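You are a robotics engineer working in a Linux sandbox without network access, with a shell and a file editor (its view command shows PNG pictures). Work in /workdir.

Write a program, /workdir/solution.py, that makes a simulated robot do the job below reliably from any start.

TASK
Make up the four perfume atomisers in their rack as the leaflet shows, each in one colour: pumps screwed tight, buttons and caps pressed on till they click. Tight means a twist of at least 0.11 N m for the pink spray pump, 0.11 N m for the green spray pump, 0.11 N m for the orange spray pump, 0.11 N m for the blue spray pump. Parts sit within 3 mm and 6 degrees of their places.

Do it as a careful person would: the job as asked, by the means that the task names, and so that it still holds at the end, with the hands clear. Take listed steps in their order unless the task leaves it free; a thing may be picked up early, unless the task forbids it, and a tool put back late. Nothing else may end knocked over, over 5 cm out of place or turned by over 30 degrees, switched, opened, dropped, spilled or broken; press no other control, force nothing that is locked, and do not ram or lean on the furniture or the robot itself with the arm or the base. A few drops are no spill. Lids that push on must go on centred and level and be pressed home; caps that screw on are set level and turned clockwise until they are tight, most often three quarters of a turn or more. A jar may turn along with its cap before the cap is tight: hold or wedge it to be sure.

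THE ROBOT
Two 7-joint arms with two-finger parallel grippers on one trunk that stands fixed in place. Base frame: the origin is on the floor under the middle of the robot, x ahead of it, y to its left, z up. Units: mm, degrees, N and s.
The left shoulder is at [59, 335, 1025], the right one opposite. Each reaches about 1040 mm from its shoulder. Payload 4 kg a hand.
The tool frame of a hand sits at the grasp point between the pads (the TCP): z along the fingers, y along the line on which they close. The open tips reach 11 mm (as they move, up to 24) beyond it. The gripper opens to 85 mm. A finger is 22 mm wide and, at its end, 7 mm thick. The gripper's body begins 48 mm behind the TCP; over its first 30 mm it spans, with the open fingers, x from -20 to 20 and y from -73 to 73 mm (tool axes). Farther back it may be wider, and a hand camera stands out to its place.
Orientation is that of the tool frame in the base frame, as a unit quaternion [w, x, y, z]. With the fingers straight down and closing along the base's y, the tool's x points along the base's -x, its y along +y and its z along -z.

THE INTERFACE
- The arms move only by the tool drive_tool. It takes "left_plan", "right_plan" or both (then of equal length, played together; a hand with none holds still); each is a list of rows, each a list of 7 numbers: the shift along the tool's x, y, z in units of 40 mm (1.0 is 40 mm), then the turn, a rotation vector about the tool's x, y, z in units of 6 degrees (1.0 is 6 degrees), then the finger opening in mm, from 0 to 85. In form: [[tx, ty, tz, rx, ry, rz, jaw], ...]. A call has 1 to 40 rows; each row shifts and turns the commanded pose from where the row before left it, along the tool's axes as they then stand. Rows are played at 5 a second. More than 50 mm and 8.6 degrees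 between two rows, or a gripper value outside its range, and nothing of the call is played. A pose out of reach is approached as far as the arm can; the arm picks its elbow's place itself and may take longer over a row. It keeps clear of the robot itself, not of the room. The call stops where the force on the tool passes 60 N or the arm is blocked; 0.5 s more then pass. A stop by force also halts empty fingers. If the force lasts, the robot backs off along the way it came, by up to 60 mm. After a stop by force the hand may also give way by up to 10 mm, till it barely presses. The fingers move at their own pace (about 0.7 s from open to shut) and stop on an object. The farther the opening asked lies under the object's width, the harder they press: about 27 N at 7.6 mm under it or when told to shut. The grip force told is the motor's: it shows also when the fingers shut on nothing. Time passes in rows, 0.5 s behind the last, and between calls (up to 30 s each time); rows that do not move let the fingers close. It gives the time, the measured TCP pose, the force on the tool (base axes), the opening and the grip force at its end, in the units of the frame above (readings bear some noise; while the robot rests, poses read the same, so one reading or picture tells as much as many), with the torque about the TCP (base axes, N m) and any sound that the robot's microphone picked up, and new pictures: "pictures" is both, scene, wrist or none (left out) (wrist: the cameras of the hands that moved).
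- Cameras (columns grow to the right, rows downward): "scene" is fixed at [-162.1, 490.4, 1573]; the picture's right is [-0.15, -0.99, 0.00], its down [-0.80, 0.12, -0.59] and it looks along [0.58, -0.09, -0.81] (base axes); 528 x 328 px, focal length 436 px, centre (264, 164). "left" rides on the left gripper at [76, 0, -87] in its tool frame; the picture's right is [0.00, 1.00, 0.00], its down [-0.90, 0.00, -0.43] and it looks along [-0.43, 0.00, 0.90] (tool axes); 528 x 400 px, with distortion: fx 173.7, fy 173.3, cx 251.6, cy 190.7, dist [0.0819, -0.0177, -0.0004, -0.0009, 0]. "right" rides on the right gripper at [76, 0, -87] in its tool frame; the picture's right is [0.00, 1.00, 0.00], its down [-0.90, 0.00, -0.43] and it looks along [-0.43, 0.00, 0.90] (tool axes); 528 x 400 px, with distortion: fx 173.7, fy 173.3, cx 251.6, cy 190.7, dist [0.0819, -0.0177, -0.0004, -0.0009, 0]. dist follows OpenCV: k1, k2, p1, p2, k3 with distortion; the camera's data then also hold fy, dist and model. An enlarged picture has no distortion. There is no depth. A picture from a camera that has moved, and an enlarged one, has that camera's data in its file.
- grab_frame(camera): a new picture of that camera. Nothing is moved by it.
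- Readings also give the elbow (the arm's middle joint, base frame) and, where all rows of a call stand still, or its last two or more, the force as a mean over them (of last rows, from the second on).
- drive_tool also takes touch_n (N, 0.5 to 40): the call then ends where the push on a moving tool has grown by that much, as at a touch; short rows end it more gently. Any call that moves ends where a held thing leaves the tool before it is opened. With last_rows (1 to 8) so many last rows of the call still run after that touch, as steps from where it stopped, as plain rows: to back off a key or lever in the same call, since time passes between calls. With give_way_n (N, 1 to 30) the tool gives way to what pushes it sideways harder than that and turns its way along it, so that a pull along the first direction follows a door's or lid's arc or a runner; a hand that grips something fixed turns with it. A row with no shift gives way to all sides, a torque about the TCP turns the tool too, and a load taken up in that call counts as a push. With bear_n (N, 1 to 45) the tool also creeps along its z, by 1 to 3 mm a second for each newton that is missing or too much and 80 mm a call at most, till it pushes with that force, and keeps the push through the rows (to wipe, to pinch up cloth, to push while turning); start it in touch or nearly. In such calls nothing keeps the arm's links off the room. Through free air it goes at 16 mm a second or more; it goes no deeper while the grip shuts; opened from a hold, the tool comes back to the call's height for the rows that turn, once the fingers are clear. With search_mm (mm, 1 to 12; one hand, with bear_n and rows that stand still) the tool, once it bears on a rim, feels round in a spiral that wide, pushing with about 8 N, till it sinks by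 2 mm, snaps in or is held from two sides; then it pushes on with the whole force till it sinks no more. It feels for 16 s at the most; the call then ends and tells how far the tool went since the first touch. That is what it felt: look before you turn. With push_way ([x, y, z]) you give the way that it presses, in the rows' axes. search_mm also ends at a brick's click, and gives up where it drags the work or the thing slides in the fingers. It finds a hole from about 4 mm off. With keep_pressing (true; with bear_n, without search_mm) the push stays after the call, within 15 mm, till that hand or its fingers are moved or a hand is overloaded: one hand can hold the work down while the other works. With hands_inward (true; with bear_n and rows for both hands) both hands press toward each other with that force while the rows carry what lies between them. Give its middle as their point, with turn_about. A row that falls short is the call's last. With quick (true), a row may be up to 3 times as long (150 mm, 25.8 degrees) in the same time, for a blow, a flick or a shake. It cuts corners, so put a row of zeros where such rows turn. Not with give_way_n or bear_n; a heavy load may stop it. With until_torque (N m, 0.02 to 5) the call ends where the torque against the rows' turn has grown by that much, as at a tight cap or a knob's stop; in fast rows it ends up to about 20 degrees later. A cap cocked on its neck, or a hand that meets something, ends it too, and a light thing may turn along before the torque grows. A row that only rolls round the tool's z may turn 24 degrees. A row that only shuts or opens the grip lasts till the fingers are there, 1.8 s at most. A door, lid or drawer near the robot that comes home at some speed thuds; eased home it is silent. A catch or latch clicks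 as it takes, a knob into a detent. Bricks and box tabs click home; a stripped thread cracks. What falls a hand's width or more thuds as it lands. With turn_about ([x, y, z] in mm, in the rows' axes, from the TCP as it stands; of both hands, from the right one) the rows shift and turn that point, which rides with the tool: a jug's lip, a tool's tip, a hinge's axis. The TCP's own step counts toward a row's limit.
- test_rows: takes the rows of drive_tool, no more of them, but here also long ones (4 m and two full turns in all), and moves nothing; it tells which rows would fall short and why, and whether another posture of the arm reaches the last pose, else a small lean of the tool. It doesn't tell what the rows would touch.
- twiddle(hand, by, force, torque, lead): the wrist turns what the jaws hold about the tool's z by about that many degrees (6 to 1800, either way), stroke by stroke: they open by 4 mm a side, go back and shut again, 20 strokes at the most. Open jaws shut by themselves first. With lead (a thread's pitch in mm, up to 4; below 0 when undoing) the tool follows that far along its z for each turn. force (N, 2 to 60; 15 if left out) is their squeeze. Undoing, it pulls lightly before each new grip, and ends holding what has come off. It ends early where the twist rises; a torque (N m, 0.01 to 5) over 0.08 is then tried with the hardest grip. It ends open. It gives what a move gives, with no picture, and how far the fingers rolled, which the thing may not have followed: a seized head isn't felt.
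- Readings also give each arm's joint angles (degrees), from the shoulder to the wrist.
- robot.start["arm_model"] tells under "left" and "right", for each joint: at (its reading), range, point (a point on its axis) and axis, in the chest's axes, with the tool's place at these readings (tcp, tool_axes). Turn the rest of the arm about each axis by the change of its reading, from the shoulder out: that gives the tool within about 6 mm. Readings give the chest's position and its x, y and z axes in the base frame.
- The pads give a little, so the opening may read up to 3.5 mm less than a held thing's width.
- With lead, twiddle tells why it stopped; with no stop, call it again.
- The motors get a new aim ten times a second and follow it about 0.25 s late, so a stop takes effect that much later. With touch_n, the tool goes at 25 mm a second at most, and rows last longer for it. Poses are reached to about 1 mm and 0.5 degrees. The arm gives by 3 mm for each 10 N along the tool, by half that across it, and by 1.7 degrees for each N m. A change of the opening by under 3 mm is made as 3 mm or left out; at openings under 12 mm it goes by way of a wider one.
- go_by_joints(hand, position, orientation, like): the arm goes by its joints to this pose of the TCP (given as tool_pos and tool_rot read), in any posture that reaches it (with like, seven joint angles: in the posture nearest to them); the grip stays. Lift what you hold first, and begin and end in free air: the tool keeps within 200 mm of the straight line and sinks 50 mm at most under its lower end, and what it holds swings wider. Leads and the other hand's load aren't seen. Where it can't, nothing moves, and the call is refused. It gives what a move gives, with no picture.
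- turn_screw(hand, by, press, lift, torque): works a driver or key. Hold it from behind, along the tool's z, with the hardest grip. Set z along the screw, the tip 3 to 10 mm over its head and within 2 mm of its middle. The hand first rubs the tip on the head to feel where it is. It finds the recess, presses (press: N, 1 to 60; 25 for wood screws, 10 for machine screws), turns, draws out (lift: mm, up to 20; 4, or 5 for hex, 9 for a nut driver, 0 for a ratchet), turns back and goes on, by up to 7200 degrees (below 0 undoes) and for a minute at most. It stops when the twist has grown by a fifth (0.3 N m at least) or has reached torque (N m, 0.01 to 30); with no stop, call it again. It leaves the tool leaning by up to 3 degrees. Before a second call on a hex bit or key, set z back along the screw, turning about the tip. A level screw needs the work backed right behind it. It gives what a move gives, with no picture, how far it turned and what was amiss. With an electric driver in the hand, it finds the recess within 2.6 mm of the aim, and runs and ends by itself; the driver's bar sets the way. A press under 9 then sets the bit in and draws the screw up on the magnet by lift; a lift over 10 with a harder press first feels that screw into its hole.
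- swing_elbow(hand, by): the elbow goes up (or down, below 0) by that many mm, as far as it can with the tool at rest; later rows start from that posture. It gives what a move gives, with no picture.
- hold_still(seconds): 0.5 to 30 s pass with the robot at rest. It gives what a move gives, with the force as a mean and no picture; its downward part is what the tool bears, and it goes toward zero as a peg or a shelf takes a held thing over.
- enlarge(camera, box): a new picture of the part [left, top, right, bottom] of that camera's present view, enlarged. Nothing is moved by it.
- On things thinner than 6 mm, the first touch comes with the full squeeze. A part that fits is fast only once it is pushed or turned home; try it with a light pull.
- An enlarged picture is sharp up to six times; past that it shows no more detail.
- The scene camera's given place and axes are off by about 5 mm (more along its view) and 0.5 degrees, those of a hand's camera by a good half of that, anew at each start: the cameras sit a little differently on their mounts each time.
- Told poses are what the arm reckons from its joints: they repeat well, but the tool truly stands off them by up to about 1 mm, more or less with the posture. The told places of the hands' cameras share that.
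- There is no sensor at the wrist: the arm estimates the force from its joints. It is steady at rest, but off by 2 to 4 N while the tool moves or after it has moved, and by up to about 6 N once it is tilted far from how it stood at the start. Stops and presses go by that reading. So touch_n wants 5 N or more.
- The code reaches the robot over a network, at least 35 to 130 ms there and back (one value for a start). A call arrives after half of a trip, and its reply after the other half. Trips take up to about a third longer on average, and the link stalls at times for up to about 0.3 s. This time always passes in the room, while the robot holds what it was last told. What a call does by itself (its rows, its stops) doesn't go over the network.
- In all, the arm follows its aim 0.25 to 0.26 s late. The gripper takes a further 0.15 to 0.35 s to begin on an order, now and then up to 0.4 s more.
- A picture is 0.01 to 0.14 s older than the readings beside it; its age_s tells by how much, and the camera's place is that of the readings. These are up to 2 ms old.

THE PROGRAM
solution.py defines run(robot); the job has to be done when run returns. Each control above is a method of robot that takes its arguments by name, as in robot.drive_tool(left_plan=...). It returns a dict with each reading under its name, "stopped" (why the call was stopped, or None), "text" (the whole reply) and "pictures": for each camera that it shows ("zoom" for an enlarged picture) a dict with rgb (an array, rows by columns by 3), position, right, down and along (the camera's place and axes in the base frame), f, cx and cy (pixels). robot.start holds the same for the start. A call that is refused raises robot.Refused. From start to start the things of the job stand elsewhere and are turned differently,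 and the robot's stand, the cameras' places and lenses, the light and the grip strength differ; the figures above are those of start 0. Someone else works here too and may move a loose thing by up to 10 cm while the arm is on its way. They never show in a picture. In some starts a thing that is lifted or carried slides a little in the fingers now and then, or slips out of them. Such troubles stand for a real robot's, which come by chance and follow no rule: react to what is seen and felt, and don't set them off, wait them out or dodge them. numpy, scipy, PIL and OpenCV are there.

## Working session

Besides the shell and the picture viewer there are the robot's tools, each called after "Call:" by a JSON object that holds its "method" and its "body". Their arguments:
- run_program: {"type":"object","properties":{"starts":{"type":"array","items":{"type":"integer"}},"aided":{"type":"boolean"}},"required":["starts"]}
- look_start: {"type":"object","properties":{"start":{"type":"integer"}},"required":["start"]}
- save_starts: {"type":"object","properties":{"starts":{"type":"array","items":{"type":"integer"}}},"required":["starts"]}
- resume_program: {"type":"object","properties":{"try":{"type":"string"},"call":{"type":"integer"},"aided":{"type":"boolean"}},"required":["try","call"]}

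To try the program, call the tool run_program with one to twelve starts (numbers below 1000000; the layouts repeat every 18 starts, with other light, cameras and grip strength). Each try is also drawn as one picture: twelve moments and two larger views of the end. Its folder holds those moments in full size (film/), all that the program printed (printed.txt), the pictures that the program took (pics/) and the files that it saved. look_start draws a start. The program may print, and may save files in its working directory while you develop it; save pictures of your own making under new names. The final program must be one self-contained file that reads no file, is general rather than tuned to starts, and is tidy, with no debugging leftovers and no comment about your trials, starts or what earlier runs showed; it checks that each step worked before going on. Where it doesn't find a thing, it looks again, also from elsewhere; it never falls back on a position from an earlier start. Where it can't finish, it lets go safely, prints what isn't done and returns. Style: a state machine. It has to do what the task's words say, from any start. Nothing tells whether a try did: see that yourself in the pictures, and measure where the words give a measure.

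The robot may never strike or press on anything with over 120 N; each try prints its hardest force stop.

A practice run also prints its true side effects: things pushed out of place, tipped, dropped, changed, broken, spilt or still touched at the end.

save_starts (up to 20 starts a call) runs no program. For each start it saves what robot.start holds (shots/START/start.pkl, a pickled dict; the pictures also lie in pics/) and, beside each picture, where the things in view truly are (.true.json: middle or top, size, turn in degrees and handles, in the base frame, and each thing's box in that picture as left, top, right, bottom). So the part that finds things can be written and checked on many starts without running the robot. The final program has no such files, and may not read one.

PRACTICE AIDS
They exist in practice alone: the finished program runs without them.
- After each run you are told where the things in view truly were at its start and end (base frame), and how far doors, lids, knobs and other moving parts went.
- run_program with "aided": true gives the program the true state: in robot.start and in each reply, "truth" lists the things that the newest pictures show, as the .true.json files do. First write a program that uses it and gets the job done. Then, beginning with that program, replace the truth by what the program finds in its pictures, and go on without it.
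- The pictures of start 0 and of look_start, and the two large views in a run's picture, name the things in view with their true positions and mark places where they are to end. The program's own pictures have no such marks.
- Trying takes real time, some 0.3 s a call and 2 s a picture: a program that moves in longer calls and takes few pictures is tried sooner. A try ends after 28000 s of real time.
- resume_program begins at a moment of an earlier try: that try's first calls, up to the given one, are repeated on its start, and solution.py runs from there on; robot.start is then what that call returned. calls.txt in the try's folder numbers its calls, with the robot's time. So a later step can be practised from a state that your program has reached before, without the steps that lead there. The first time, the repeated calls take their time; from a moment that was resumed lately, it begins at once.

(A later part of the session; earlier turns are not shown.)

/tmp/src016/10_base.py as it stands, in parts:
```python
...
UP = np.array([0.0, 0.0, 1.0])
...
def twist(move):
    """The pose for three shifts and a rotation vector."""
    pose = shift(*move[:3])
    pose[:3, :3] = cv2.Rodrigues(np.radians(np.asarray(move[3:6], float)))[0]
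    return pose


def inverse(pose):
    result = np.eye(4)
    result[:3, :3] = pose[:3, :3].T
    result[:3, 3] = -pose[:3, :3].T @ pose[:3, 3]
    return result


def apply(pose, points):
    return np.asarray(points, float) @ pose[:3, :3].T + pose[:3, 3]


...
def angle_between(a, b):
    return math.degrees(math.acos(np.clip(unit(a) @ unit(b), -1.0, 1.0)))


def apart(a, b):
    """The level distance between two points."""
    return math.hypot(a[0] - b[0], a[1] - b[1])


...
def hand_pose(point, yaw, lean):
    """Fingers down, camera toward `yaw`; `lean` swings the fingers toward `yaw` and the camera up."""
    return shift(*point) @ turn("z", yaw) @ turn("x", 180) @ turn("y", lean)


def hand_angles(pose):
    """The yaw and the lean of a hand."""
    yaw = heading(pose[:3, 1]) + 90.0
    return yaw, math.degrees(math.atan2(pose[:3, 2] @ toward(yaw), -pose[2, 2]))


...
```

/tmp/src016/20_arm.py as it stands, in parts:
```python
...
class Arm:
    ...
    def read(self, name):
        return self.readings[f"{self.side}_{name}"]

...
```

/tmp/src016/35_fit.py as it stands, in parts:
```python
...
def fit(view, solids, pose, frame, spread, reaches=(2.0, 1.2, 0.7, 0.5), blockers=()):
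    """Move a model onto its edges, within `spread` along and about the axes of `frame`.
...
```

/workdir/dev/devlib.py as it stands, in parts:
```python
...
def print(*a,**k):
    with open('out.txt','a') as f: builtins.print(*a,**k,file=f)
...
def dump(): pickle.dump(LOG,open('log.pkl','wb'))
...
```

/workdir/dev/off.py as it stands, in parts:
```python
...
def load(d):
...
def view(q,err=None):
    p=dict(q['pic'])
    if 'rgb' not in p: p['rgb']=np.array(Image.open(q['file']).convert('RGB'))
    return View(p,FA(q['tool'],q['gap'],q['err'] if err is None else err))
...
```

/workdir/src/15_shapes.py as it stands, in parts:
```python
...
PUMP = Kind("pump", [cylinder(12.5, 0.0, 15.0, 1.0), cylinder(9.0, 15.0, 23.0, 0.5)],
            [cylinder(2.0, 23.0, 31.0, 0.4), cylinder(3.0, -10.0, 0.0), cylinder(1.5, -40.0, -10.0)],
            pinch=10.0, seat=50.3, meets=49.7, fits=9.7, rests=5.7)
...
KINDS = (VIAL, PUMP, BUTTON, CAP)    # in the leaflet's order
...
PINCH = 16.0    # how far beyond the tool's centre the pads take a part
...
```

Call:
{"method": "run_program", "body": {"starts": [0,2,9], "aided": true}}

```text
start 0: the program ran to its end; ended at 681 s after 659 calls; force stops 0; side effects: none; picture: runs/020_start0/film.png
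truly, at the start (base frame, mm): pink perfume vial middle [362.0, 533.0, 788.0], turned 48.0 degrees; green perfume vial middle [151.0, 631.0, 788.0], turned 53.0 degrees; orange perfume vial middle [499.0, 302.0, 788.0], turned -168.0 degrees; blue perfume vial middle [396.0, 701.0, 788.0], turned 51.0 degrees; pink spray pump middle [664.0, 334.0, 798.0], turned -45.0 degrees; pink spray button middle [190.0, 601.0, 763.0], turned 147.0 degrees; pink atomiser cap middle [670.0, 408.0, 771.0], turned 91.0 degrees; green spray pump middle [742.0, 257.0, 798.0], turned -45.0 degrees; green spray button middle [476.0, 453.0, 763.0], turned -22.0 degrees; green atomiser cap middle [418.0, 402.0, 771.0], turned -92.0 degrees; orange spray pump middle [625.0, 373.0, 798.0], turned -45.0 degrees; orange spray button middle [336.0, 793.0, 763.0], turned 70.0 degrees; orange atomiser cap middle [489.0, 371.0, 771.0], turned -130.0 degrees; blue spray pump middle [703.0, 295.0, 798.0], turned -45.0 degrees; blue spray button middle [337.0, 678.0, 763.0], turned 0.0 degrees; blue atomiser cap middle [843.0, 255.0, 753.0], turned -23.0 degrees
truly, at the end (base frame, mm): pink perfume vial middle [362.0, 533.0, 788.0], turned 48.0 degrees; green perfume vial middle [151.0, 631.0, 788.0], turned 53.0 degrees; orange perfume vial middle [499.0, 302.0, 788.0], turned -168.0 degrees; blue perfume vial middle [396.0, 701.0, 788.0], turned 51.0 degrees; pink spray pump middle [664.0, 334.0, 798.0], turned -45.0 degrees; pink spray button middle [190.0, 601.0, 763.0], turned 147.0 degrees; pink atomiser cap middle [670.0, 408.0, 771.0], turned 91.0 degrees; green spray pump middle [742.0, 257.0, 798.0], turned -45.0 degrees; orange spray pump middle [625.0, 373.0, 798.0], turned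 -45.0 degrees; orange spray button middle [338.0, 796.0, 763.0], turned 156.0 degrees; blue spray pump middle [703.0, 295.0, 798.0], turned -45.0 degrees; blue spray button middle [337.0, 678.0, 763.0], turned 0.0 degrees; blue atomiser cap middle [843.0, 255.0, 753.0], turned -23.0 degrees; purple pyjama shorts middle [180.0, 1008.0, 773.0], its own corners (two of the hem, then the upper outer ends) [[140.0, 983.0, 741.0], [238.0, 898.0, 741.0], [311.0, 972.0, 746.0], [225.0, 1095.0, 742.0]], the middle of its top edge [248.0, 969.0, 741.0], 18% lying open; atomiser rack middle [506.0, 506.0, 772.0], turned -45.0 degrees; atomiser work board middle [485.0, 485.0, 771.0], turned -45.0 degrees
orange button 90.0
target 0: -1.2 -> -3.0  (-2) F[-1.7, 0.3, 0.1]
target 4: 3.8 -> 7.7  (+4) F[-1.6, 0.2, 2.3]
target 8: 7.7 -> 7.7  (-0) F[-1.4, -0.4, 1.3]
target 12: 11.9 -> 7.9  (-4) F[-1.1, -0.6, 0.6]
target 16: 15.8 -> 10.8  (-5) F[-1.0, 0.2, 1.5]
target 20: 20.0 -> 27.9  (+8) F[-0.8, -1.2, 0.6]
target 24: 24.0 -> 29.1  (+5) F[-1.1, 0.1, 0.5]
target 28: 28.0 -> 28.0  (+0) F[-2.0, -0.3, -0.1]
target 32: 31.8 -> 28.8  (-3) F[-2.0, -1.8, 0.0]
target 36: 35.9 -> 36.9  (+1) F[-2.4, -0.3, 0.2]
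target 40: 39.8 -> 43.8  (+4) F[-1.1, -1.4, 1.1]
target 44: 43.8 -> 42.8  (-1) F[-1.0, -1.3, 0.4]
target 48: 48.8 -> 43.8  (-5) F[-1.8, 0.1, 0.8]
target 52: 51.8 -> 44.8  (-7) F[-2.0, -0.8, 0.2]
target 56: 54.8 -> 57.7  (+3) F[-1.3, -0.4, 1.3]
target 60: 60.0 -> 63.0  (+3) F[-1.5, -0.5, 1.3]
target 64: 64.1 -> 64.1  (+0) F[-1.5, -1.1, -0.3]
target 68: 68.1 -> 64.0  (-4) F[-1.3, 0.3, 0.0]
target 72: 72.0 -> 72.8  (+1) F[-2.2, 0.2, 0.7]
target 76: 77.0 -> 80.0  (+3) F[-1.0, -0.3, -0.2]
target 80: 80.0 -> 80.9  (+1) F[-2.4, -0.5, 0.9]
target 84: 82.9 -> 79.8  (-3) F[-2.3, -0.5, 1.3]
target 88: 87.9 -> 80.8  (-7) F[-1.6, -0.2, -0.9]
target 92: 91.8 -> 96.8  (+5) F[-1.3, -0.1, 1.4]

start 2: the program ran to its end; ended at 746 s after 685 calls; force stops 0; side effects: none; picture: runs/020_start2/film.png
truly, at the start (base frame, mm): pink perfume vial middle [681.0, 224.0, 788.0], turned 176.0 degrees; green perfume vial middle [627.0, 84.0, 788.0], turned -96.0 degrees; orange perfume vial middle [576.0, 209.0, 788.0], turned 141.0 degrees; blue perfume vial middle [758.0, 164.0, 788.0], turned 170.0 degrees; pink spray pump middle [706.0, -283.0, 798.0], turned -90.0 degrees; pink spray button middle [550.0, 2.0, 763.0], turned -145.0 degrees; pink atomiser cap middle [548.0, -210.0, 771.0], turned 46.0 degrees; green spray pump middle [706.0, -393.0, 798.0], turned -90.0 degrees; green spray button middle [747.0, 218.0, 763.0], turned -179.0 degrees; green atomiser cap middle [609.0, -300.0, 771.0], turned -47.0 degrees; orange spray pump middle [706.0, -228.0, 798.0], turned -90.0 degrees; orange spray button middle [586.0, 122.0, 763.0], turned -112.0 degrees; orange atomiser cap middle [538.0, -306.0, 771.0], turned -17.0 degrees; blue spray pump middle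 [706.0, -338.0, 798.0], turned -90.0 degrees; blue spray button middle [617.0, -44.0, 763.0], turned -106.0 degrees; blue atomiser cap middle [798.0, -293.0, 771.0], turned 168.0 degrees
truly, at the end (base frame, mm): pink perfume vial middle [681.0, 224.0, 788.0], turned 176.0 degrees; green perfume vial middle [627.0, 84.0, 788.0], turned -96.0 degrees; orange perfume vial middle [576.0, 209.0, 788.0], turned 141.0 degrees; blue perfume vial middle [758.0, 164.0, 788.0], turned 169.0 degrees; pink spray pump middle [706.0, -283.0, 798.0], turned -90.0 degrees; pink spray button middle [551.0, 4.0, 763.0], turned 131.0 degrees; pink atomiser cap middle [548.0, -210.0, 771.0], turned 46.0 degrees; green spray pump middle [706.0, -393.0, 798.0], turned -90.0 degrees; green spray button middle [747.0, 218.0, 763.0], turned -179.0 degrees; green atomiser cap middle [609.0, -300.0, 771.0], turned -47.0 degrees; orange spray pump middle [706.0, -228.0, 798.0], turned -90.0 degrees; orange spray button middle [586.0, 122.0, 763.0], turned -112.0 degrees; orange atomiser cap middle [538.0, -306.0, 771.0], turned -17.0 degrees; blue spray pump middle [706.0, -338.0, 798.0], turned -90.0 degrees; blue spray button middle [617.0, -44.0, 763.0], turned -106.0 degrees; blue atomiser cap middle [798.0, -293.0, 771.0], turned 168.0 degrees
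pink button 75.8248156711915
target 0: 1.1 -> 4.9  (+4) F[-1.1, -1.7, 2.4]
target 4: 3.7 -> 7.7  (+4) F[-0.4, -0.9, 0.6]
target 8: 7.7 -> 8.7  (+1) F[0.7, -0.2, 1.6]
target 12: 11.7 -> 7.7  (-4) F[-0.5, -0.4, 0.5]
target 16: 16.8 -> 10.7  (-6) F[-0.7, -0.3, 1.1]
target 20: 19.7 -> 27.6  (+8) F[0.7, 0.0, 0.1]
target 24: 23.9 -> 27.0  (+3) F[0.0, -0.8, 2.4]
target 28: 27.9 -> 27.8  (-0) F[-0.7, 0.8, 0.2]
target 32: 33.0 -> 27.9  (-5) F[-0.6, -0.3, 1.0]
target 36: 35.8 -> 35.7  (-0) F[0.7, -0.7, 1.8]
target 40: 39.8 -> 43.8  (+4) F[-0.9, -0.3, 0.0]
target 44: 43.8 -> 44.8  (+1) F[-1.2, 1.0, 0.5]
target 48: 47.9 -> 44.8  (-3) F[0.0, -0.4, -0.5]
target 52: 51.7 -> 44.7  (-7) F[-0.6, -0.1, 0.3]
target 56: 55.8 -> 60.7  (+5) F[-1.4, 0.9, 0.1]
target 60: 60.2 -> 63.7  (+4) F[-0.7, -0.4, -0.2]
target 64: 63.7 -> 63.6  (-0) F[-1.3, 0.3, -0.4]
target 68: 67.8 -> 64.7  (-3) F[-1.7, -0.1, 0.2]
target 72: 71.7 -> 68.7  (-3) F[-0.8, -1.4, 1.5]
target 76: 76.1 -> 80.0  (+4) F[-0.2, 0.2, 0.1]
target 80: 80.0 -> 81.0  (+1) F[-0.7, 0.1, 0.6]
target 84: 83.7 -> 79.7  (-4) F[-0.9, -1.2, 1.2]
target 88: 87.7 -> 80.5  (-7) F[-0.8, -1.2, 1.3]
target 92: 91.9 -> 96.8  (+5) F[0.0, -0.3, -0.2]

start 9: the program ran to its end; ended at 756 s after 667 calls; force stops 0; side effects: none; picture: runs/020_start9/film.png
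truly, at the start (base frame, mm): pink perfume vial middle [408.0, 429.0, 788.0], turned -27.0 degrees; green perfume vial middle [359.0, 539.0, 788.0], turned -155.0 degrees; orange perfume vial middle [353.0, 719.0, 788.0], turned 26.0 degrees; blue perfume vial middle [297.0, 632.0, 788.0], turned -152.0 degrees; pink spray pump middle [699.0, 299.0, 798.0], turned -45.0 degrees; pink spray button middle [395.0, 570.0, 763.0], turned -132.0 degrees; pink atomiser cap middle [752.0, 366.0, 771.0], turned -2.0 degrees; green spray pump middle [777.0, 221.0, 798.0], turned -45.0 degrees; green spray button middle [414.0, 478.0, 763.0], turned -145.0 degrees; green atomiser cap middle [821.0, 252.0, 771.0], turned -163.0 degrees; orange spray pump middle [661.0, 338.0, 798.0], turned -45.0 degrees; orange spray button middle [327.0, 782.0, 746.0], turned 48.0 degrees; orange atomiser cap middle [767.0, 298.0, 771.0], turned -155.0 degrees; blue spray pump middle [738.0, 260.0, 798.0], turned -45.0 degrees; blue spray button middle [397.0, 651.0, 763.0], turned -51.0 degrees; blue atomiser cap middle [485.0, 331.0, 771.0], turned 103.0 degrees
truly, at the end (base frame, mm): pink perfume vial middle [408.0, 429.0, 788.0], turned -27.0 degrees; green perfume vial middle [359.0, 539.0, 788.0], turned -155.0 degrees; orange perfume vial middle [353.0, 719.0, 788.0], turned 26.0 degrees; blue perfume vial middle [297.0, 632.0, 788.0], turned -152.0 degrees; pink spray pump middle [699.0, 299.0, 798.0], turned -45.0 degrees; pink atomiser cap middle [752.0, 366.0, 771.0], turned -2.0 degrees; green spray pump middle [777.0, 221.0, 798.0], turned -45.0 degrees; green atomiser cap middle [821.0, 252.0, 771.0], turned -163.0 degrees; orange spray pump middle [661.0, 338.0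, 798.0], turned -45.0 degrees; orange spray button middle [327.0, 782.0, 746.0], turned 48.0 degrees; orange atomiser cap middle [767.0, 298.0, 771.0], turned -155.0 degrees; blue spray pump middle [738.0, 260.0, 798.0], turned -45.0 degrees; blue spray button middle [395.0, 650.0, 763.0], turned 139.0 degrees; blue atomiser cap middle [485.0, 331.0, 771.0], turned 103.0 degrees; atomiser rack middle [542.0, 471.0, 772.0], turned -45.0 degrees; atomiser work board middle [521.0, 450.0, 771.0], turned -45.0 degrees
blue button 69.38314372901218
target 0: -0.6 -> -2.7  (-2) F[0.4, -0.9, -0.4]
target 4: 4.0 -> 8.4  (+4) F[1.0, -1.6, 0.4]
target 8: 8.4 -> 7.4  (-1) F[0.1, -1.2, 0.0]
target 12: 12.5 -> 8.4  (-4) F[-0.2, -1.6, -0.7]
target 16: 16.1 -> 9.1  (-7) F[0.0, -1.2, -0.4]
target 20: 20.1 -> 26.4  (+6) F[-0.4, -1.9, -0.7]
target 24: 24.4 -> 27.5  (+3) F[0.5, -0.9, -0.9]
target 28: 28.0 -> 27.5  (-1) F[-0.8, -0.7, -0.5]
target 32: 32.0 -> 28.4  (-4) F[-0.1, -1.8, -0.8]
target 36: 36.1 -> 35.1  (-1) F[-0.1, -1.6, 0.5]
target 40: 40.1 -> 44.0  (+4) F[0.3, -1.2, -0.7]
target 44: 44.0 -> 44.0  (+0) F[0.5, -0.7, 0.4]
target 48: 48.0 -> 43.4  (-5) F[-1.0, -0.7, 0.3]
target 52: 52.0 -> 47.5  (-5) F[-0.7, -1.3, 0.0]
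target 56: 56.4 -> 63.3  (+7) F[0.3, -1.6, 1.3]
target 60: 60.4 -> 64.5  (+4) F[-0.8, -1.7, 0.3]
target 64: 64.5 -> 64.1  (-0) F[-0.8, -1.5, 1.0]
target 68: 67.1 -> 64.1  (-3) F[-0.1, -1.4, 1.0]
target 72: 72.1 -> 69.0  (-3) F[-0.8, -0.9, 0.6]
target 76: 76.0 -> 80.0  (+4) F[0.0, -1.1, -0.2]
target 80: 80.0 -> 80.0  (+0) F[-0.1, -1.0, 0.2]
target 84: 83.1 -> 79.1  (-4) F[0.7, -1.5, 1.0]
target 88: 88.4 -> 82.3  (-6) F[0.0, -0.7, 0.4]
target 92: 91.4 -> 95.3  (+4) F[-0.3, -1.5, 0.7]
```

```bash
cd /workdir; cat dev/held_ds.py; ls -la /tmp/held.pkl; cat dev/held_show.py | head -30
```

```text
# dataset of in-hand pictures: expected hold, found hold, truth
exec(open('/workdir/dev/off.py').read())
D=[]
KN={k.name:k for k in KINDS}
for d in sorted(sum([glob.glob(p) for p in sys.argv[1:]],[])):
    d=os.path.basename(d); L=load(d); lines=open(f'runs/{d}/out.txt').read().splitlines()
    for i,l in enumerate(lines):
        if '[seen_in_hand' not in l: continue
        m=re.search(r'pic(\d+) (\w+)_(\w+)_(\w+)$',lines[i-1]); q=L[int(m[1])-1]
        V=lambda k,l: np.array(re.search(k+r' ?\[([^\]]*)\]',l)[1].split(),float)
        change,rot,mid=V('change',l),V('rot',l),V('mid',l); held=V('held',lines[i+1])
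        tr=eval(lines[i+1].split('TRUE ')[1]); kind=KN[m[4]]
        # found pose in the base frame: axis from held origin and middle
        o=apply(q['tool'],held); ax=unit(mid-o)
        y=q['tool'][:3,1]; x=unit(np.cross(y,ax)); P=shift(*o); P[:3,:3]=np.array([x,np.cross(ax,x),ax]).T
        H=inverse(q['tool'])@P
        H0=np.eye(4); H0[:3,:3]=twist([0,0,0,*-rot])[:3,:3]@H[:3,:3]; H0[:3,3]=held-change
        D.append(dict(d=d,i=q['i'],q=q,state=m[2],colour=m[3],kind=kind.name,H0=H0,H=H,true=tr))
pickle.dump(D,open('/tmp/held.pkl','wb')); print(len(D))
-rw-r--r-- 1 agent agent 1332195 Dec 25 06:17 /tmp/held.pkl
exec(open('/workdir/dev/off.py').read())
D=pickle.load(open('/tmp/held.pkl','rb')); KN={k.name:k for k in KINDS}
ims=[]
for e in D:
    k=KN[e['kind']]; T=e['q']['tool']
    m0=apply(T@e['H0'],[0,0,k.height/2]); m=apply(T@e['H'],[0,0,k.height/2]); t=np.array(e['true'][0])
    tilt0=angle_between((T@e['H0'])[:3,2],UP); tilt=angle_between((T@e['H'])[:3,2],UP)
    odd=abs(m[2]-m0[2])>1 or abs(tilt-tilt0)>2 or abs(t[2]-m0[2])>2.5 or abs(e['true'][2]-tilt0)>3.5 or apart(m,m0)>2
    if odd: print(e['d'],e['i'],e['state'],e['colour'],e['kind'],'found-exp',(m-m0).round(1),'true-exp',(t-m0).round(1),'tilt exp/found/true %.0f %.0f %d'%(tilt0,tilt,e['true'][2]))
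    if k is BUTTON and (odd or e['i']%7==0):
        v=view(e['q'])
        pts=[(v.project(contour(v,k.shown,T@H)[0]),c) for H,c in((e['H0'],(255,255,0)),(e['H'],(255,0,0)))]
        ims.append(draw(v,pts,1,'%s %d'%(e['d'][2:3]+'.'+e['d'][9:],e['i']),(v.project(m0),130)))
mont(ims[:28],7)
```

```bash
cd /workdir; cat dev/off.py | head -40; cat > dev/held_stat.py <<'E'
exec(open('/workdir/dev/off.py').read())
D=pickle.load(open('/tmp/held.pkl','rb')); KN={k.name:k for k in KINDS}
from multiprocessing import Pool
def one(e):
    kind=KN[e['kind']]; v=view(e['q']); held=e['H0']
    frame = hand_pose(apply(v.tool, [0, 0, PINCH]), hand_angles(v.tool)[0], 0.0)
    def best_fit(drops, tilts):
        spread = [1.5, 0.5, 3.0 * any(drops), 0.0, 6.0 * any(tilts), 0.5]
        starts = [frame @ twist([0, 0, drop, 0, tilt, 0]) @ inverse(frame) @ v.tool @ held for drop, tilt in itertools.product(drops, tilts)]
        return max((fit(v, kind.shown, start, frame, spread, (3.0, 2.0, 1.2, 0.7, 0.5)) for start in starts), key=lambda f: f[1])
    fits = [best_fit([0], [0]), best_fit([0, 5, 10], [0]), best_fit([0, 5, 10], [0, -12, 12, -24, 24])]
    M=lambda p: apply(p,[0,0,kind.height/2])
    m0=M(v.tool@held); t=np.array(e['true'][0],float)+[0,0,15*(kind is PUMP)]
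    return dict(kind=kind.name,d=e['d'],i=e['i'],state=e['state'],sup=[f[1] for f in fits],dz=[M(f[0])[2]-m0[2] for f in fits],tilt=[angle_between(f[0][:3,2],(v.tool@held)[:3,2]) for f in fits],
      lat=[apart(M(f[0]),t) for f in fits],lat0=apart(m0,t),tdz=t[2]-m0[2],ttilt=e['true'][2]-angle_between((v.tool@held)[:3,2],UP))
with Pool(8) as p: R=p.map(one,D)
pickle.dump(R,open('/tmp/heldstat.pkl','wb'))
for k in KN:
    r=[x for x in R if x['kind']==k]
    print(k,len(r),'true dz pct',np.percentile([x['tdz'] for x in r],[0,5,50,95,100]).round(1),'sup0',np.percentile([x['sup'][0] for x in r],[0,5,50]).round(2),'lat level',np.percentile([x['lat'][0] for x in r],[50,90,100]).round(1),'lat none',np.percentile([x['lat0'] for x in r],[50,90,100]).round(1))
    for x in r:
        if max(x['sup'])-x['sup'][0]>0.22 or x['sup'][0]<0.45 or abs(x['tdz'])>3.5 or abs(x['ttilt'])>4:
            print('  ',x['d'][2:],x['i'],x['state'][:3],'sup',np.round(x['sup'],2),'dz',np.round(x['dz'][1:],1),'tilt %.0f'%x['tilt'][2],'| true dz %.1f tilt %.0f'%(x['tdz'],x['ttilt']),'lat',np.round(x['lat'],1))
E
nproc; time python3 dev/held_stat.py
```

```text
import glob,os,pickle,sys,json,re
exec(''.join(open(f).read() for f in sorted(glob.glob('/workdir/src/*.py'))))
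np.set_printoptions(precision=2,suppress=True,linewidth=200)
from PIL import Image,ImageDraw
class FA:
    def __init__(s,pose,gap,err): s.pose,s.gap,s.camera_error=pose,gap,np.array(err,float)
def load(d):
    L=pickle.load(open(f'/workdir/runs/{d}/log.pkl','rb'))
    if 'pic' not in L[0]:
        out=[]
        for q in L:
            if 'f' not in q or 'dist' in q: continue
            T=shift(*q['tp']);T[:3,:3]=q['tR']
            out.append(dict(pic=q,tag=q['tag'],side=q['side'],tool=T,gap=q['gap'],err=np.zeros(3),truth=q['truth'],i=len(out)+1))
        return out
    fs=sorted(glob.glob(f'/workdir/runs/{d}/pics/*_zoom.png'),key=lambda f:int(os.path.basename(f).split('_')[0]))
    for i,q in enumerate(L): q['i']=i+1; q['file']=fs[len(fs)-len(L)+i]
    return L
def view(q,err=None):
    p=dict(q['pic'])
    if 'rgb' not in p: p['rgb']=np.array(Image.open(q['file']).convert('RGB'))
    return View(p,FA(q['tool'],q['gap'],q['err'] if err is None else err))
def truth(L): return {t['name']:t for q in L[::-1] for t in (q['truth'] or [])}
def true_board(T):
    po=np.array(T['orange spray pump']['centre']); a=T['orange spray pump']['yaw']
    c=apply(shift(*po)@turn('z',a),[-178,-20,0]); l=turn('z',-a)[:3,:3]@c
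    l[0]=round(l[0]/50)*50; l[1]=686+round((l[1]-686)/50)*50; l[2]=758
    return turn('z',a)@shift(*l)
def draw(v,pts=(),sc=1,text='',crop=None):
    im=cv2.resize(v.rgb.astype(np.uint8),None,fx=sc,fy=sc,interpolation=cv2.INTER_CUBIC)
    for P,c in pts:
        for p in P: cv2.circle(im,tuple(np.round(((p+.5)*sc-.5)*16).astype(int).tolist()),12,c,-1,cv2.LINE_AA,4)
    if crop is not None:
        c,h=crop; im=cv2.getRectSubPix(im,(2*h,2*h),tuple((np.array(c)*sc).tolist()))
    cv2.putText(im,text,(2,12),0,.4,(255,255,0),1); return im
def mont(ims,cols,f='/workdir/dev/a.png'):
    w=max(i.shape[1] for i in ims);h=max(i.shape[0] for i in ims)
    M=Image.new('RGB',(w*cols,h*((len(ims)+cols-1)//cols)))
    for k,i in enumerate(ims): M.paste(Image.fromarray(i),(w*(k%cols),h*(k//cols)))
    M.save(f)
2
vial 101 true dz pct [-19.5  -1.3   0.8   2.2   7.2] sup0 [0.28 0.43 0.7 ] lat level [0.9 1.9 3.1] lat none [0.8 1.6 3.1]
   6_start11 16 ins sup [0.48 0.78 0.8 ] dz [-7.2 -5. ] tilt 2 | true dz -3.3 tilt 2 lat [0.4 0.8 0.6]
   6_start11 23 ins sup [0.58 0.77 0.91] dz [-2. -2.] tilt 1 | true dz 1.0 tilt -0 lat [0.2 1.  0.8]
   6_start12 18 set sup [0.43 0.64 0.81] dz [4.  5.7] tilt 12 | true dz 7.2 tilt -12 lat [2.8 0.9 1.1]
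   6_start12 22 set sup [0.44 0.61 0.53] dz [ 1.7 -0.6] tilt 1 | true dz 1.5 tilt -0 lat [1.4 1.3 1.4]
   6_start12 36 set sup [0.54 0.84 0.85] dz [-2.3 -2.9] tilt 0 | true dz -0.5 tilt -0 lat [0.9 0.6 0.6]
   6_start17 38 set sup [0.41 0.54 0.65] dz [ 1.2 -1.8] tilt 7 | true dz 1.4 tilt -0 lat [1.3 1.1 2. ]
   6_start17 42 set sup [0.42 0.79 0.77] dz [-0.7 -0.7] tilt 0 | true dz -0.3 tilt 1 lat [1.3 2.  1.9]
   6_start4 35 ins sup [0.55 0.73 0.87] dz [-2.  -2.2] tilt 1 | true dz -0.4 tilt -0 lat [0.5 1.  0.8]
   6_start4 42 ins sup [0.59 0.78 0.91] dz [-2.2 -2. ] tilt 0 | true dz -0.2 tilt -0 lat [1.1 1.3 1.2]
   6_start6 37 ins sup [0.5  0.8  0.78] dz [-2.6 -2.5] tilt 0 | true dz 1.1 tilt -0 lat [1.3 2.3 2.3]
   6_start7 31 ins sup [0.32 0.87 0.88] dz [-5.7 -5.4] tilt 0 | true dz -2.9 tilt 1 lat [0.5 0.7 0.7]
   8_start18 22 ins sup [0.64 0.87 0.85] dz [-1.8 -2.2] tilt 0 | true dz 0.3 tilt -0 lat [0.4 1.2 1.3]
   8_start19 24 rec sup [0.28 0.65 0.74] dz [-18.5 -17.9] tilt 1 | true dz -19.5 tilt 1 lat [1.6 0.5 0.9]
   8_start20 17 ins sup [0.43 0.77 0.8 ] dz [-4.8 -5.5] tilt 0 | true dz -2.3 tilt -0 lat [0.8 1.7 1.9]
   8_start20 24 ins sup [0.59 0.81 0.92] dz [-1.5 -2.1] tilt 1 | true dz 1.0 tilt -0 lat [1.2 1.2 1.2]
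   8_start20 39 ins sup [0.58 0.83 0.92] dz [-2.1 -2.6] tilt 2 | true dz 0.0 tilt -0 lat [0.6 0.3 0.7]
   8_start21 34 ins sup [0.42 0.73 0.77] dz [-3.9 -3.8] tilt 1 | true dz 0.1 tilt 1 lat [0.3 2.3 2.2]
   8_start23 32 ins sup [0.61 0.82 0.84] dz [-2.3 -2. ] tilt 0 | true dz -0.1 tilt -0 lat [0.4 0.6 0.5]
   8_start23 39 ins sup [0.56 0.8  0.82] dz [-1.6 -1.9] tilt 0 | true dz -0.2 tilt -0 lat [0.7 0.5 0.5]
   8_start31 35 set sup [0.51 0.55 0.74] dz [-1.4 -1.1] tilt 1 | true dz 0.3 tilt -0 lat [0.2 0.4 0.1]
   8_start31 49 ins sup [0.72 0.74 0.96] dz [-0.6 -0.7] tilt 2 | true dz 0.2 tilt -0 lat [0.6 0.5 0.9]
   8_start33 54 ins sup [0.46 0.65 0.88] dz [-3.6 -3.4] tilt 1 | true dz -1.3 tilt -0 lat [1.6 2.  2. ]
   8_start34 16 ins sup [0.64 0.94 0.94] dz [1.6 2. ] tilt 0 | true dz 1.5 tilt 1 lat [0.8 0.9 1. ]
pump 80 true dz pct [-1.5 -1.   0.   1.7  2.1] sup0 [0.65 0.8  0.9 ] lat level [0.8 1.8 2.9] lat none [0.8 1.5 2.2]
button 102 true dz pct [-0.4 -0.3  0.9  2.6  3.9] sup0 [0.51 0.6  0.85] lat level [0.8 1.7 6.6] lat none [0.9 1.8 4.7]
   6_start4 78 ins sup [0.6  0.8  0.93] dz [ 1.7 -2.5] tilt 18 | true dz 1.2 tilt 2 lat [0.7 0.2 2.2]
   6_start4 94 ins sup [0.63 0.8  0.97] dz [-4.8 -5.5] tilt 13 | true dz -0.3 tilt -0 lat [0.4 0.9 1.5]
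   6_start8 89 ins sup [0.73 0.77 1.  ] dz [ 1.9 -2.2] tilt 11 | true dz 1.4 tilt -0 lat [1.3 1.6 1.3]
   8_start20 97 ins sup [0.73 0.77 0.97] dz [-1.1 -6.5] tilt 12 | true dz 0.8 tilt -0 lat [0.7 0.7 1.8]
   8_start21 108 ins sup [0.7  0.87 0.93] dz [-2.7 -4.9] tilt 6 | true dz 2.3 tilt -0 lat [0.9 1.8 2.9]
   8_start27 73 ins sup [0.73 0.77 0.97] dz [ 0.7 -1.8] tilt 7 | true dz 1.3 tilt -0 lat [0.8 0.4 1.7]
   8_start27 95 set sup [0.63 0.77 0.97] dz [-2.2 -3.2] tilt 4 | true dz -0.3 tilt -0 lat [0.7 2.8 4. ]
   8_start29 77 set sup [0.66 0.75 0.9 ] dz [-1.1 -2.9] tilt 21 | true dz 0.4 tilt -0 lat [1.9 2.2 3.9]
   8_start29 131 set sup [0.51 0.79 0.92] dz [-10.   -6.4] tilt 5 | true dz 1.4 tilt -0 lat [0.4 2.7 2.1]
   8_start29 135 set sup [0.6  0.83 0.74] dz [ 1.4 -6.4] tilt 8 | true dz 3.9 tilt 151 lat [1.7 0.9 3.3]
   8_start32 84 ins sup [0.6  0.9  0.97] dz [-5.8 -5.5] tilt 9 | true dz 0.7 tilt -0 lat [1.1 0.4 0.3]
   8_start33 107 ins sup [0.7  0.87 0.99] dz [-4.5  0.5] tilt 23 | true dz 0.9 tilt -0 lat [0.7 1.3 2.2]
   8_start34 83 ins sup [0.7  0.77 1.  ] dz [-5.7 -5.1] tilt 15 | true dz 0.7 tilt -0 lat [0.5 1.8 2.2]
   8_start34 97 set sup [0.58 0.67 0.83] dz [-4.3  0.3] tilt 5 | true dz 2.1 tilt -1 lat [6.6 3.2 0.9]
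   8_start34 103 ins sup [0.73 0.8  0.97] dz [ 2.6 -0.7] tilt 6 | true dz 1.4 tilt -0 lat [0.4 0.6 0.4]
   8_start35 105 ins sup [0.6  0.77 0.97] dz [ 1.8 -1.9] tilt 9 | true dz 1.4 tilt -0 lat [0.7 0.6 1.1]
cap 88 true dz pct [-0.5 -0.1  1.1  2.6  3.5] sup0 [0.52 0.7  0.85] lat level [0.9 1.5 2.5] lat none [0.9 1.7 3.8]
   6_start12 126 ins sup [0.56 0.76 0.88] dz [ 3.6 -0.2] tilt 5 | true dz 2.1 tilt 3 lat [1.1 0.5 0.7]
   8_start18 125 set sup [0.52 0.64 0.81] dz [-3.6  0.4] tilt 8 | true dz 2.1 tilt 0 lat [1.5 3.2 0.8]
   8_start18 129 set sup [0.69 0.98 0.98] dz [-1. -1.] tilt 0 | true dz 1.2 tilt -0 lat [0.4 0.1 0.2]
   8_start21 114 set sup [0.67 0.88 0.95] dz [-0.6 -0.8] tilt 1 | true dz -0.1 tilt 1 lat [0.9 2.4 3. ]
   8_start21 121 set sup [0.59 0.88 0.83] dz [ 1.7 -1.4] tilt 4 | true dz 3.5 tilt 1 lat [1.9 1.7 2.6]
   8_start33 129 ins sup [0.71 0.88 0.98] dz [ 1.4 -1.3] tilt 7 | true dz 0.7 tilt -0 lat [0.6 0.3 2.3]
real	0m31.318s
user	1m1.253s
sys	0m0.556s
```

```bash
cd /workdir; grep -v "^ " runs/018_start32/out.txt | grep -v "^==" | head -30; grep -n "fell short" runs/018_*/out.txt | head; cat dev/seg.sh
```

```text
green button, PRESS: the left arm fell short
green button, CHECK: it isn't in its place
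green button, PICK: it is no longer where it was
green button, PICK: it is no longer where it was
green button, PICK: it is no longer where it was
green button, PICK: it is no longer where it was
green button, PICK: it is no longer where it was
green button, PICK: it is no longer where it was
Not done: the green button; it is no longer where it was.
Not done: the green cap; it was not begun.
runs/018_start19/out.txt:144:green vial, INSERT: the left arm fell short
runs/018_start32/out.txt:852:green button, PRESS: the left arm fell short
runs/018_start33/out.txt:1070:orange button, PRESS: the right arm fell short
#!/bin/bash
# seg.sh run pattern nth before after [width]
n=$(grep -n "$2" runs/$1/out.txt | sed -n "${3}p" | cut -d: -f1)
sed -n "$((n-$4)),$((n+$5))p" runs/$1/out.txt | grep -v -e colour_share -e slide_onto -e 'take_in' | sed -E "s/ T \[[^]]*\]//; s/ q \[[^]]*\]//; s/, 'push_way': \[[^]]*\]//; s/stopped in row ([0-9]+) \([a-z ]*\): the force on the tool changed[^']*/TOUCH \1/; s/ +/ /g; s/the (left|right) tool //; s/ wall=.*//" | cut -c1-${6:-200}
```

```bash
cd /workdir; dev/seg.sh 018_start32 'PRESS: the left arm fell' 1 22 75 210
```

```text
== insert green button t=1001.7
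 #513 drive l n28 t=1008.0 p [712.7 -23.9 907.2] e [ 0.42 -0. 0.59] F [ 0. -0.2 -0.3] g 12.9 41.5 
 #514 pic84 insert_green_button
 [seen_in_hand<check_hold] change [-4.19 -0.01 6.02] rot[-0. -0. 0.] mid[712.59 -23.52 877.97] 
 [check_hold<insert] held[-17.7 -0.01 29.89] TRUE ([713.0, -24.0, 886.0], -92.0, 0) 
 #515 pic85 insert_green_button
 [locate_stack<sight_pocket] sup 0.81 n2 top818.2 d[ 0.37 -0.47 -0. ] r[ 0. 0. -0.1] 
 [sight_pocket<insert] d[ 0.37 -0.47 -0. ] 
 #516 drive l n8 t=1010.6 p [724.8 -67.8 890.2] e [0.24 0.6 0.36] F [ 1.1 -1.6 0.7] g 12.9 41.7 
 #517 drive l n1 t=1011.4 p [724.9 -68.2 889.2] e [0.6 0.78 0.81] F [ 0.2 -2. -0.1] g 12.9 41.6 
 #518 drive l n1 t=1012.2 p [724.6 -68.3 887.9] e [0.56 0.88 0.93] F [ 1.1 -0.4 0.5] g 12.9 41.8 
 #519 drive l n5 t=1013.9 p [723.9 -69.3 877.9] e [-0.14 -0.14 0.3 ] F [1.1 0.9 0.9] g 12.9 41.9 {'touch_n': 6.0} 
 [feed<insert] True TRUE [([724.0, -67.0, 814.0], -56.0, 0), ([724.0, -70.0, 857.0], -92.0, 0)] 
== press green button t=1013.9
 #520 drive l n8 t=1016.1 p [725. -69.5 875.9] e [ 0.96 -0.34 -1.7 ] F [-3.4 1. 14. ] g 12.9 41.9 {'bear_n': 14.0} 
 #521 drive l n8 t=1018.3 p [725.4 -70.6 875.2] e [ 0.4 -1.1 -0.7] F [-3.6 1.9 21.8] g 12.9 42.4 {'bear_n': 22.0} 
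 #522 drive l n8 t=1020.5 p [726.7 -75.6 860.8] e [ 1.3 -5. -14.4] F [-0.7 -5.5 24.4] g 12.9 42.1 {'bear_n': 30.0} 
 #523 drive l n8 t=1022.7 p [728. -83.1 836.4] e [ 1.3 -7.5 -24.4] F [ 8.1 -15.8 31.2] g 12.9 42.0 {'bear_n': 36.0} 
 #524 drive l n1 t=1025.0 p [728.3 -84.5 836.8] e [ 0.3 -1.4 0.4] F [-1. 0.9 1.4] g 29.2 0.1 
 #525 drive l n3 t=1026.2 p [722.1 -72.4 838.2] e [ -5.86 10.67 -33.18] F [ 0.3 -3.8 -1.4] g 29.9 2.0 
 #526 hold_ l n0 t=1027.3 p [722.3 -72. 838.4] e [ -5.66 11.07 -32.98] F [-0.1 -2.7 -1.5] g 29.9 2.2 {'seconds': 0.5} 
 #527 drive l n2 t=1028.3 p [730.2 -80.5 872.9] e [2.22 2.58 1.48] F [ 1.5 -0.2 -1. ] g 29.2 0.0 
green button, PRESS: the left arm fell short
== recover green button t=1028.3
 #528 hold_ l n0 t=1029.5 p [730. -80.5 872.8] e [-0.2 0. -0.1] F [ 1.3 -0.1 -1. ] g 29.2 0.0 {'seconds': 0.5} 
 #529 hold_ l n0 t=1030.6 p [730.1 -80.5 872.8] e [0.1 0. 0. ] F [ 1.1 -0.2 -1. ] g 29.2 0.0 {'seconds': 0.5} 
 #530 hold_ l n0 t=1031.7 p [730. -80.5 872.8] e [-0.1 0. 0. ] F [ 1.2 -0.1 -1.1] g 29.2 0.0 {'seconds': 0.5} 
 #531 drive l n1 t=1032.9 p [730.1 -80.5 872.8] e [0.1 0. 0. ] F [ 1.2 0. -0.9] g 39.1 0.0 
 #532 drive l n4 t=1034.5 p [729.5 -80. 913.4] e [-0.47 0.48 0.61] F [ 0.7 -0.3 0.2] g 39.1 0.0 
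== check green button t=1034.5
 #533 drive l n23 t=1039.7 p [476.8 435.3 998. ] e [-0.09 0.63 -1.98] F [ 0.6 0.7 -0.2] g 39.1 0.0 
 #534 drive r n17 t=1043.7 p [583.3 -75.5 896. ] e [-0.04 0.64 -0.03] F [1.7 0.8 1.3] g 85.3 0.0 
 #535 pic86 check_green_button
 [locate_stack<fault_seen] sup 0.23 n3 top843.9 d[-8.83 1.87 -0. ] r[ 0. -0. -0.01] 
 [locate_stack<fault_seen] sup 0.22 n2 top818.2 d[-6.94 1.57 0. ] r[ 0. 0. -0.02] 
 [fault_seen<check] it isn't in its place 
 #536 drive r n6 t=1045.9 p [ 593.7 -125.5 896.1] e [0.19 0.6 0.02] F [-1.1 0.8 -0.2] g 85.3 0.1 
 #537 pic87 check_green_button
 [locate_stack<fault_seen] sup 0.19 n3 top843.9 d[-7.98 3.46 -0. ] r[-0. -0. -0.] 
 [locate_stack<fault_seen] sup 0.19 n2 top818.2 d[-7.86 0.83 0. ] r[-0. -0. -0.01] 
 [fault_seen<check] it isn't in its place 
green button, CHECK: it isn't in its place
== recover green button t=1045.9
 #538 hold_ r n0 t=1047.2 p [ 593.6 -125.3 896.1] e [0.09 0.8 0.02] F [-1.1 0.8 -0.2] g 85.3 0.1 {'seconds': 0.5} 
 #539 hold_ r n0 t=1048.3 p [ 593.6 -125.3 896.1] e [0. 0. 0.] F [-1.2 0.7 -0.3] g 85.3 0.1 {'seconds': 0.5} 
 #540 hold_ r n0 t=1049.4 p [ 593.6 -125.3 896.1] e [0. 0. 0.] F [-1.2 0.8 -0.2] g 85.3 0.0 {'seconds': 0.5} 
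 #541 drive r n1 t=1050.3 p [ 593.6 -125.3 896.1] e [0. 0. 0.] F [-1.2 0.8 -0.2] g 85.3 0.0 
 #542 drive r n4 t=1051.8 p [ 594.2 -125.5 936.8] e [ 0.59 -0.21 0.65] F [-1.3 0.5 -0.5] g 85.3 0.1 
== seek green button t=1051.8
 #543 drive r n8 t=1054.0 p [685.3 -83.3 916.2] e [-0.02 -0.46 -0.43] F [-0.9 1.3 -1. ] g 85.3 0.1 
 #544 pic88 seek_green_button
 #545 pic89 seek_green_button
 -> green button mid[730.97 -90.45 791.37] st180 yaw-0 top155 sc0.79 d4.2 faced=False TRUE ([730.0, -90.0, 791.0], 110.0, 180)
== face green button t=1054.0
 -> green button mid[730.97 -90.45 791.37] st180 yaw-0 top155 sc0.79 d4.2 faced=False TRUE ([730.0, -90.0, 791.0], 110.0, 180)
== pick green button t=1054.0
 [plan<pick] right pick[90. 0.] put[20. 0.] final=False open29 cost181 goal[ 578.18 -143.34 768.87] held[ 8. 0. 14.98] cpu2.4
 #546 drive r n16 t=1063.0 p [731.2 -98.2 829.1] e [0.25 0.27 0.44] F [-2. -0.6 0.3] g 29.2 0.1 
 #547 pic90 pick_green_button
 [settle<found_again] sup 0.00 green button mid[730.97 -90.45 791.37] st180 yaw-0 top155 sc0.79 d4.2 faced=False TRUE ([730.0, -90.0, 791.0], 110.0, 180) 
green button, PICK: it is no longer where it was
== recover green button t=1063.0
 #548 hold_ r n0 t=1064.2 p [731.1 -98.2 829.1] e [0.15 0.27 0.44] F [-1.9 -0.5 0.4] g 29.2 0.0 {'seconds': 0.5} 
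 #549 hold_ r n0 t=1065.3 p [731.1 -98.2 829. ] e [ 0. 0. -0.1] F [-1.9 -0.5 0.5] g 29.2 0.1 {'seconds': 0.5} 
 #550 hold_ r n0 t=1066.5 p [731.1 -98.2 829. ] e [0. 0. 0.] F [-1.8 -0.5 0.4] g 29.2 0.0 {'seconds': 0.5} 
 #551 drive r n1 t=1067.7 p [731.1 -98.2 829. ] e [0. 0. 0.] F [-1.9 -0.5 0.4] g 39.1 0.0 
 #552 drive r n4 t=1069.2 p [730.8 -98.5 868.9] e [-0.34 -0.33 -0.1 ] F [-1.3 1. 0.6] g 39.1 0.1 
== seek orange button t=1069.2
 #553 drive r n16 t=1073.2 p [548.3 -17.9 829.4] e [ 0.21 -0.2 -1.26] F [-1.9 0.3 0.6] g 84.7 0.1 
 #554 pic91 seek_orange_button
 #555 pic92 seek_orange_button
 -> orange button mid[583.51 5.36 763.37] st0 yaw-0 top-36 sc1.00 d5.0 faced=False TRUE ([583.0, 5.0, 763.0], -29.0, 0)
== face orange button t=1073.2
 #556 drive r n9 t=1076.8 p [ 582. -142.7 812.4] e [-0.11 -0.02 -0.75] F [-0.5 2.3 1.4] g 84.7 0.0 
 #557 pic93 face_orange_button
 [settle<found_again] sup 1.00 orange button mid[583.22 4.74 763.37] st0 yaw0 top116 sc1.00 d5.0 faced=False TRUE ([583.0, 5.0, 763.0], -29.0, 0) 
 [fit<fit_nozzle] sup 1.00 d[ 0.05 -0.03 0.26] r[-0. 0. 0.51] 
 [fit_nozzle<find_mark] 330.9 -> 331.36949706807826 
 [find_mark<find_front] 331.36949706807826 of 29 str 0.9036487340927124 
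 #558 drive r n6 t=1079.0 p [ 548.3 -147.7 813.1] e [-0.15 -0.55 -0.03] F [ 2. 1.5 -0.4] g 84.7 0.1 
 #559 pic94 face_orange_button
 [settle<found_again] sup 0.97 orange button mid[582.99 5.25 763.37] st0 yaw-0 top165 sc1.00 d5.0 faced=False TRUE ([583.0, 5.0, 763.0], -29.0, 0) 
 [fit<fit_nozzle] sup 1.00 d[ 0.01 -0.01 0.25] r[-0. 0. 0.12] 
 [fit_nozzle<find_mark] 330.9 -> 331.0619596580753 
 [find_mark<find_front] 331.0619596580753 of 30 str 0.9204538464546204 
 -> orange button mid[583.51 5.36 763.37] st0 yaw-29 top-36 sc1.00 d5.0 faced=True TRUE ([583.0, 5.0, 763.0], -29.0, 0)
== pick orange button t=1079.0
 [plan<pick] right pick[46. 10.] put[-15. 10.] final=True open29 cost3 goal[ 724.32 -131.56 842.87] held[-1.9 -0. 26.8] 
 #560 drive r n10 t=1082.3 p [581.3 3.7 801. ] e [-0.23 0.33 -0.43] F [ 0.4 -0.1 0.8] g 29.6 0.0 
```

```bash
cd /workdir; dev/seg.sh 018_start19 'INSERT: the left arm fell' 1 16 6 200; echo ......; dev/seg.sh 018_start21 'fingers met something' 1 16 1 200
```

```text
 -> green vial mid[635.49 12.34 786.66] st0 yaw62 top-148 sc0.90 d4.5 faced=True TRUE ([636.0, 12.0, 788.0], 62.0, 0)
== pick green vial t=123.8
 [plan<pick] left pick[62. 30.] put[-90. 30.] final=True open44 cost22 goal[723.32 -67.97 766.66] held[-20. 0. 50.64] 
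 #59 drive l n20 t=128.9 p [631.5 4.9 846.6] e [-0.26 -0.32 -0.91] F [0.2 2. 0.7] g 44.1 0.0 
 #60 pic23 pick_green_vial
 [settle<found_again] sup 0.65 green vial mid[636.1 12.63 786.66] st0 yaw62 top-150 sc0.90 d4.5 faced=True TRUE ([636.0, 12.0, 788.0], 62.0, 0) 
 #61 drive l n1 t=130.1 p [632.3 5.8 846.9] e [-0.09 0.25 -0.6 ] F [0.4 1.1 0.6] g 44.1 0.0 
 #62 drive l n10 t=132.7 p [632.4 5.5 810.2] e [ 0.02 -0.03 -0.34] F [-0.3 0.2 -1.1] g 44.1 0.2 {'touch_n': 9.0} 
 #63 drive l n1 t=133.9 p [632.3 5.7 810.1] e [-0.08 0.17 -0.44] F [ 0.1 0.4 -1.2] g 28.1 28.3 
 #64 drive l n3 t=135.3 p [632.5 5.1 831.3] e [ 0.12 -0.44 0.78] F [ 0.8 -0.4 0.3] g 28.1 27.6 
== insert green vial t=135.3
 #65 drive l n27 t=141.3 p [721.9 -15.5 900.5] e [-1.39 -0.43 2.36] F [-3.1 -1.2 3.3] g 28.1 27.7 
 #66 hold_ l n0 t=142.5 p [721.9 -15.5 900.5] e [-1.39 -0.43 2.36] F [-3. -1.3 3.3] g 28.1 27.4 {'seconds': 0.5} 
 #67 drive l n1 t=143.3 p [722. -15.9 900.8] e [-1.29 -0.86 2.67] F [-4.3 -0.3 7.1] g 28.1 28.1 
green vial, INSERT: the left arm fell short
== recover green vial t=143.3
 #68 hold_ l n0 t=144.5 p [722.3 -15.9 900.9] e [0.3 0. 0.1] F [-4.1 -0.4 7.5] g 28.1 28.0 {'seconds': 0.5} 
 #69 pic24 recover_green_vial
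 [seen_in_hand<check_hold] change [-11.22 0.44 14.85] rot[ 0.01 0. -0.01] mid[721.81 -21.56 858.99] 
 [check_hold<carry_back] held[-31.1 0.44 65.08] TRUE ([722.0, -22.0, 858.0], -90.0, 1) 
 #70 drive l n28 t=151.1 p [634.9 9.2 870. ] e [ 1.78 1.34 -6.53] F [-0.9 1.3 -0.7] g 28.1 28.0 
......
 #612 pic116 seek_pink_cap
 -> pink cap mid[313.63 662.98 767.69] st90 yaw-53 top142 sc0.96 d4.8 faced=False TRUE ([314.0, 664.0, 770.0], -128.0, 89)
== face pink cap t=1114.0
 -> pink cap mid[313.63 662.98 767.69] st90 yaw-53 top-38 sc0.96 d4.8 faced=False TRUE ([314.0, 664.0, 770.0], -128.0, 89)
== pick pink cap t=1114.0
 [plan<pick] left pick[142. 55.] put[ 52. -35.] final=False open41 cost5 goal[316.78 663.13 755.29] held[ 9.63 -0. 31.23] cpu0.7
 #613 drive l n10 t=1119.7 p [ 385.7 609.6 1000. ] e [-0.19 -0.75 -0.03] F [-0.9 1.1 -1.1] g 40.9 0.1 
 #614 go_by l n0 t=1126.7 p [ 385.9 610.5 1000. ] e [ 0.01 0.15 -0.03] F [-1.3 0.8 -1. ] g 40.9 0.0 
 #615 drive l n11 t=1129.5 p [326.9 651.8 808.1] e [-0.54 -0.32 0.04] F [-1.3 -3.3 -0.7] g 40.9 0.0 
 #616 pic117 pick_pink_cap
 [settle<found_again] sup 0.62 pink cap mid[313.01 664.67 767.69] st90 yaw-35 top-38 sc0.96 d4.8 faced=False TRUE ([314.0, 664.0, 770.0], -128.0, 89) 
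 #617 drive l n1 t=1130.5 p [326.7 653.3 808.2] e [-0.17 -0.42 0.17] F [-0.7 -4. -0.1] g 40.9 0.1 
 #618 drive l n8 t=1132.7 p [327.2 653.3 780.2] e [ 0.35 -0.44 2.47] F [-1.2 -4.9 5.7] g 40.9 0.7 {'touch_n': 9.0} 
pink cap, PICK: the fingers met something
== recover pink cap t=1132.7
```

```bash
cd /workdir; grep -v "^ " runs/018_start33/out.txt | grep -v "^==" | head; n=$(grep -n "== face blue vial" runs/018_start33/out.txt | head -1 | cut -d: -f1); dev/seg.sh 018_start33 '== face blue vial' 1 0 22 200; grep -n "blue vial, CHECK" runs/018_start33/out.txt
```

```text
blue vial, CHECK: it doesn't face the front
orange button, PRESS: the right arm fell short
Not done: the orange button; it doesn't face the front.
== face blue vial t=190.5
 #106 drive l n9 t=194.1 p [745.8 376.2 837.2] e [ 0.73 -0.23 -0.47] F [-1.2 0.5 0. ] g 85.2 0.0 
 #107 pic39 face_blue_vial
 [settle<found_again] sup 0.66 blue vial mid[755.42 244.57 786.97] st0 yaw33 top-135 sc1.00 d4.4 faced=False TRUE ([755.0, 245.0, 788.0], 121.0, 0) 
 [find_mark<find_front] 90.0 of [90, 180] str [1. 0.] 
 -> blue vial mid[755.34 245.15 786.97] st0 yaw121 top-29 sc1.00 d4.4 faced=True TRUE ([755.0, 245.0, 788.0], 121.0, 0)
== pick blue vial t=194.1
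 [plan<pick] left pick[-59. 10.] put[90. 10.] final=False open44 cost15 goal[555.37 0.61 756.97] held[-6.95 0. 55.39] 
 #108 drive l n13 t=198.0 p [754.9 247.2 847.6] e [ 1.05 -0.33 -0.28] F [-1.4 0.5 -0.6] g 44.4 0.1 
 #109 pic40 pick_blue_vial
 [settle<found_again] sup 0.80 blue vial mid[754.84 245.88 786.97] st0 yaw121 top135 sc1.00 d4.4 faced=True TRUE ([755.0, 245.0, 788.0], 121.0, 0) 
 #110 drive l n1 t=199.1 p [753.9 248.1 847. ] e [ 0.47 -0.12 -0.83] F [-1.2 -0.1 -1. ] g 44.4 0.0 
 #111 drive l n9 t=201.6 p [753.5 248. 812. ] e [ 0.07 -0.22 -0.7 ] F [-1.4 -0.9 0.5] g 44.4 0.0 {'touch_n': 9.0} 
 #112 drive l n1 t=203.3 p [753.8 248. 812.5] e [ 0.37 -0.22 -0.2 ] F [-1.2 -0.4 0.5] g 28.0 23.7 
 #113 drive l n3 t=204.6 p [753.8 248.5 832.5] e [ 0.35 0.3 -0.21] F [-1.7 0.4 -3.2] g 28.0 23.7 
== set_down blue vial t=204.6
 #114 drive l n28 t=210.8 p [555.9 -1.4 829.6] e [ 0.48 0.32 -0.9 ] F [-2.1 0.6 1.1] g 28.0 23.9 
 #115 pic41 set_down_blue_vial
 [seen_in_hand<check_hold] change [0.42 1.22 0.08] rot[-0. -0. 0.01] mid[557.19 1.35 804.07] 
309:blue vial, CHECK: it doesn't face the front
```

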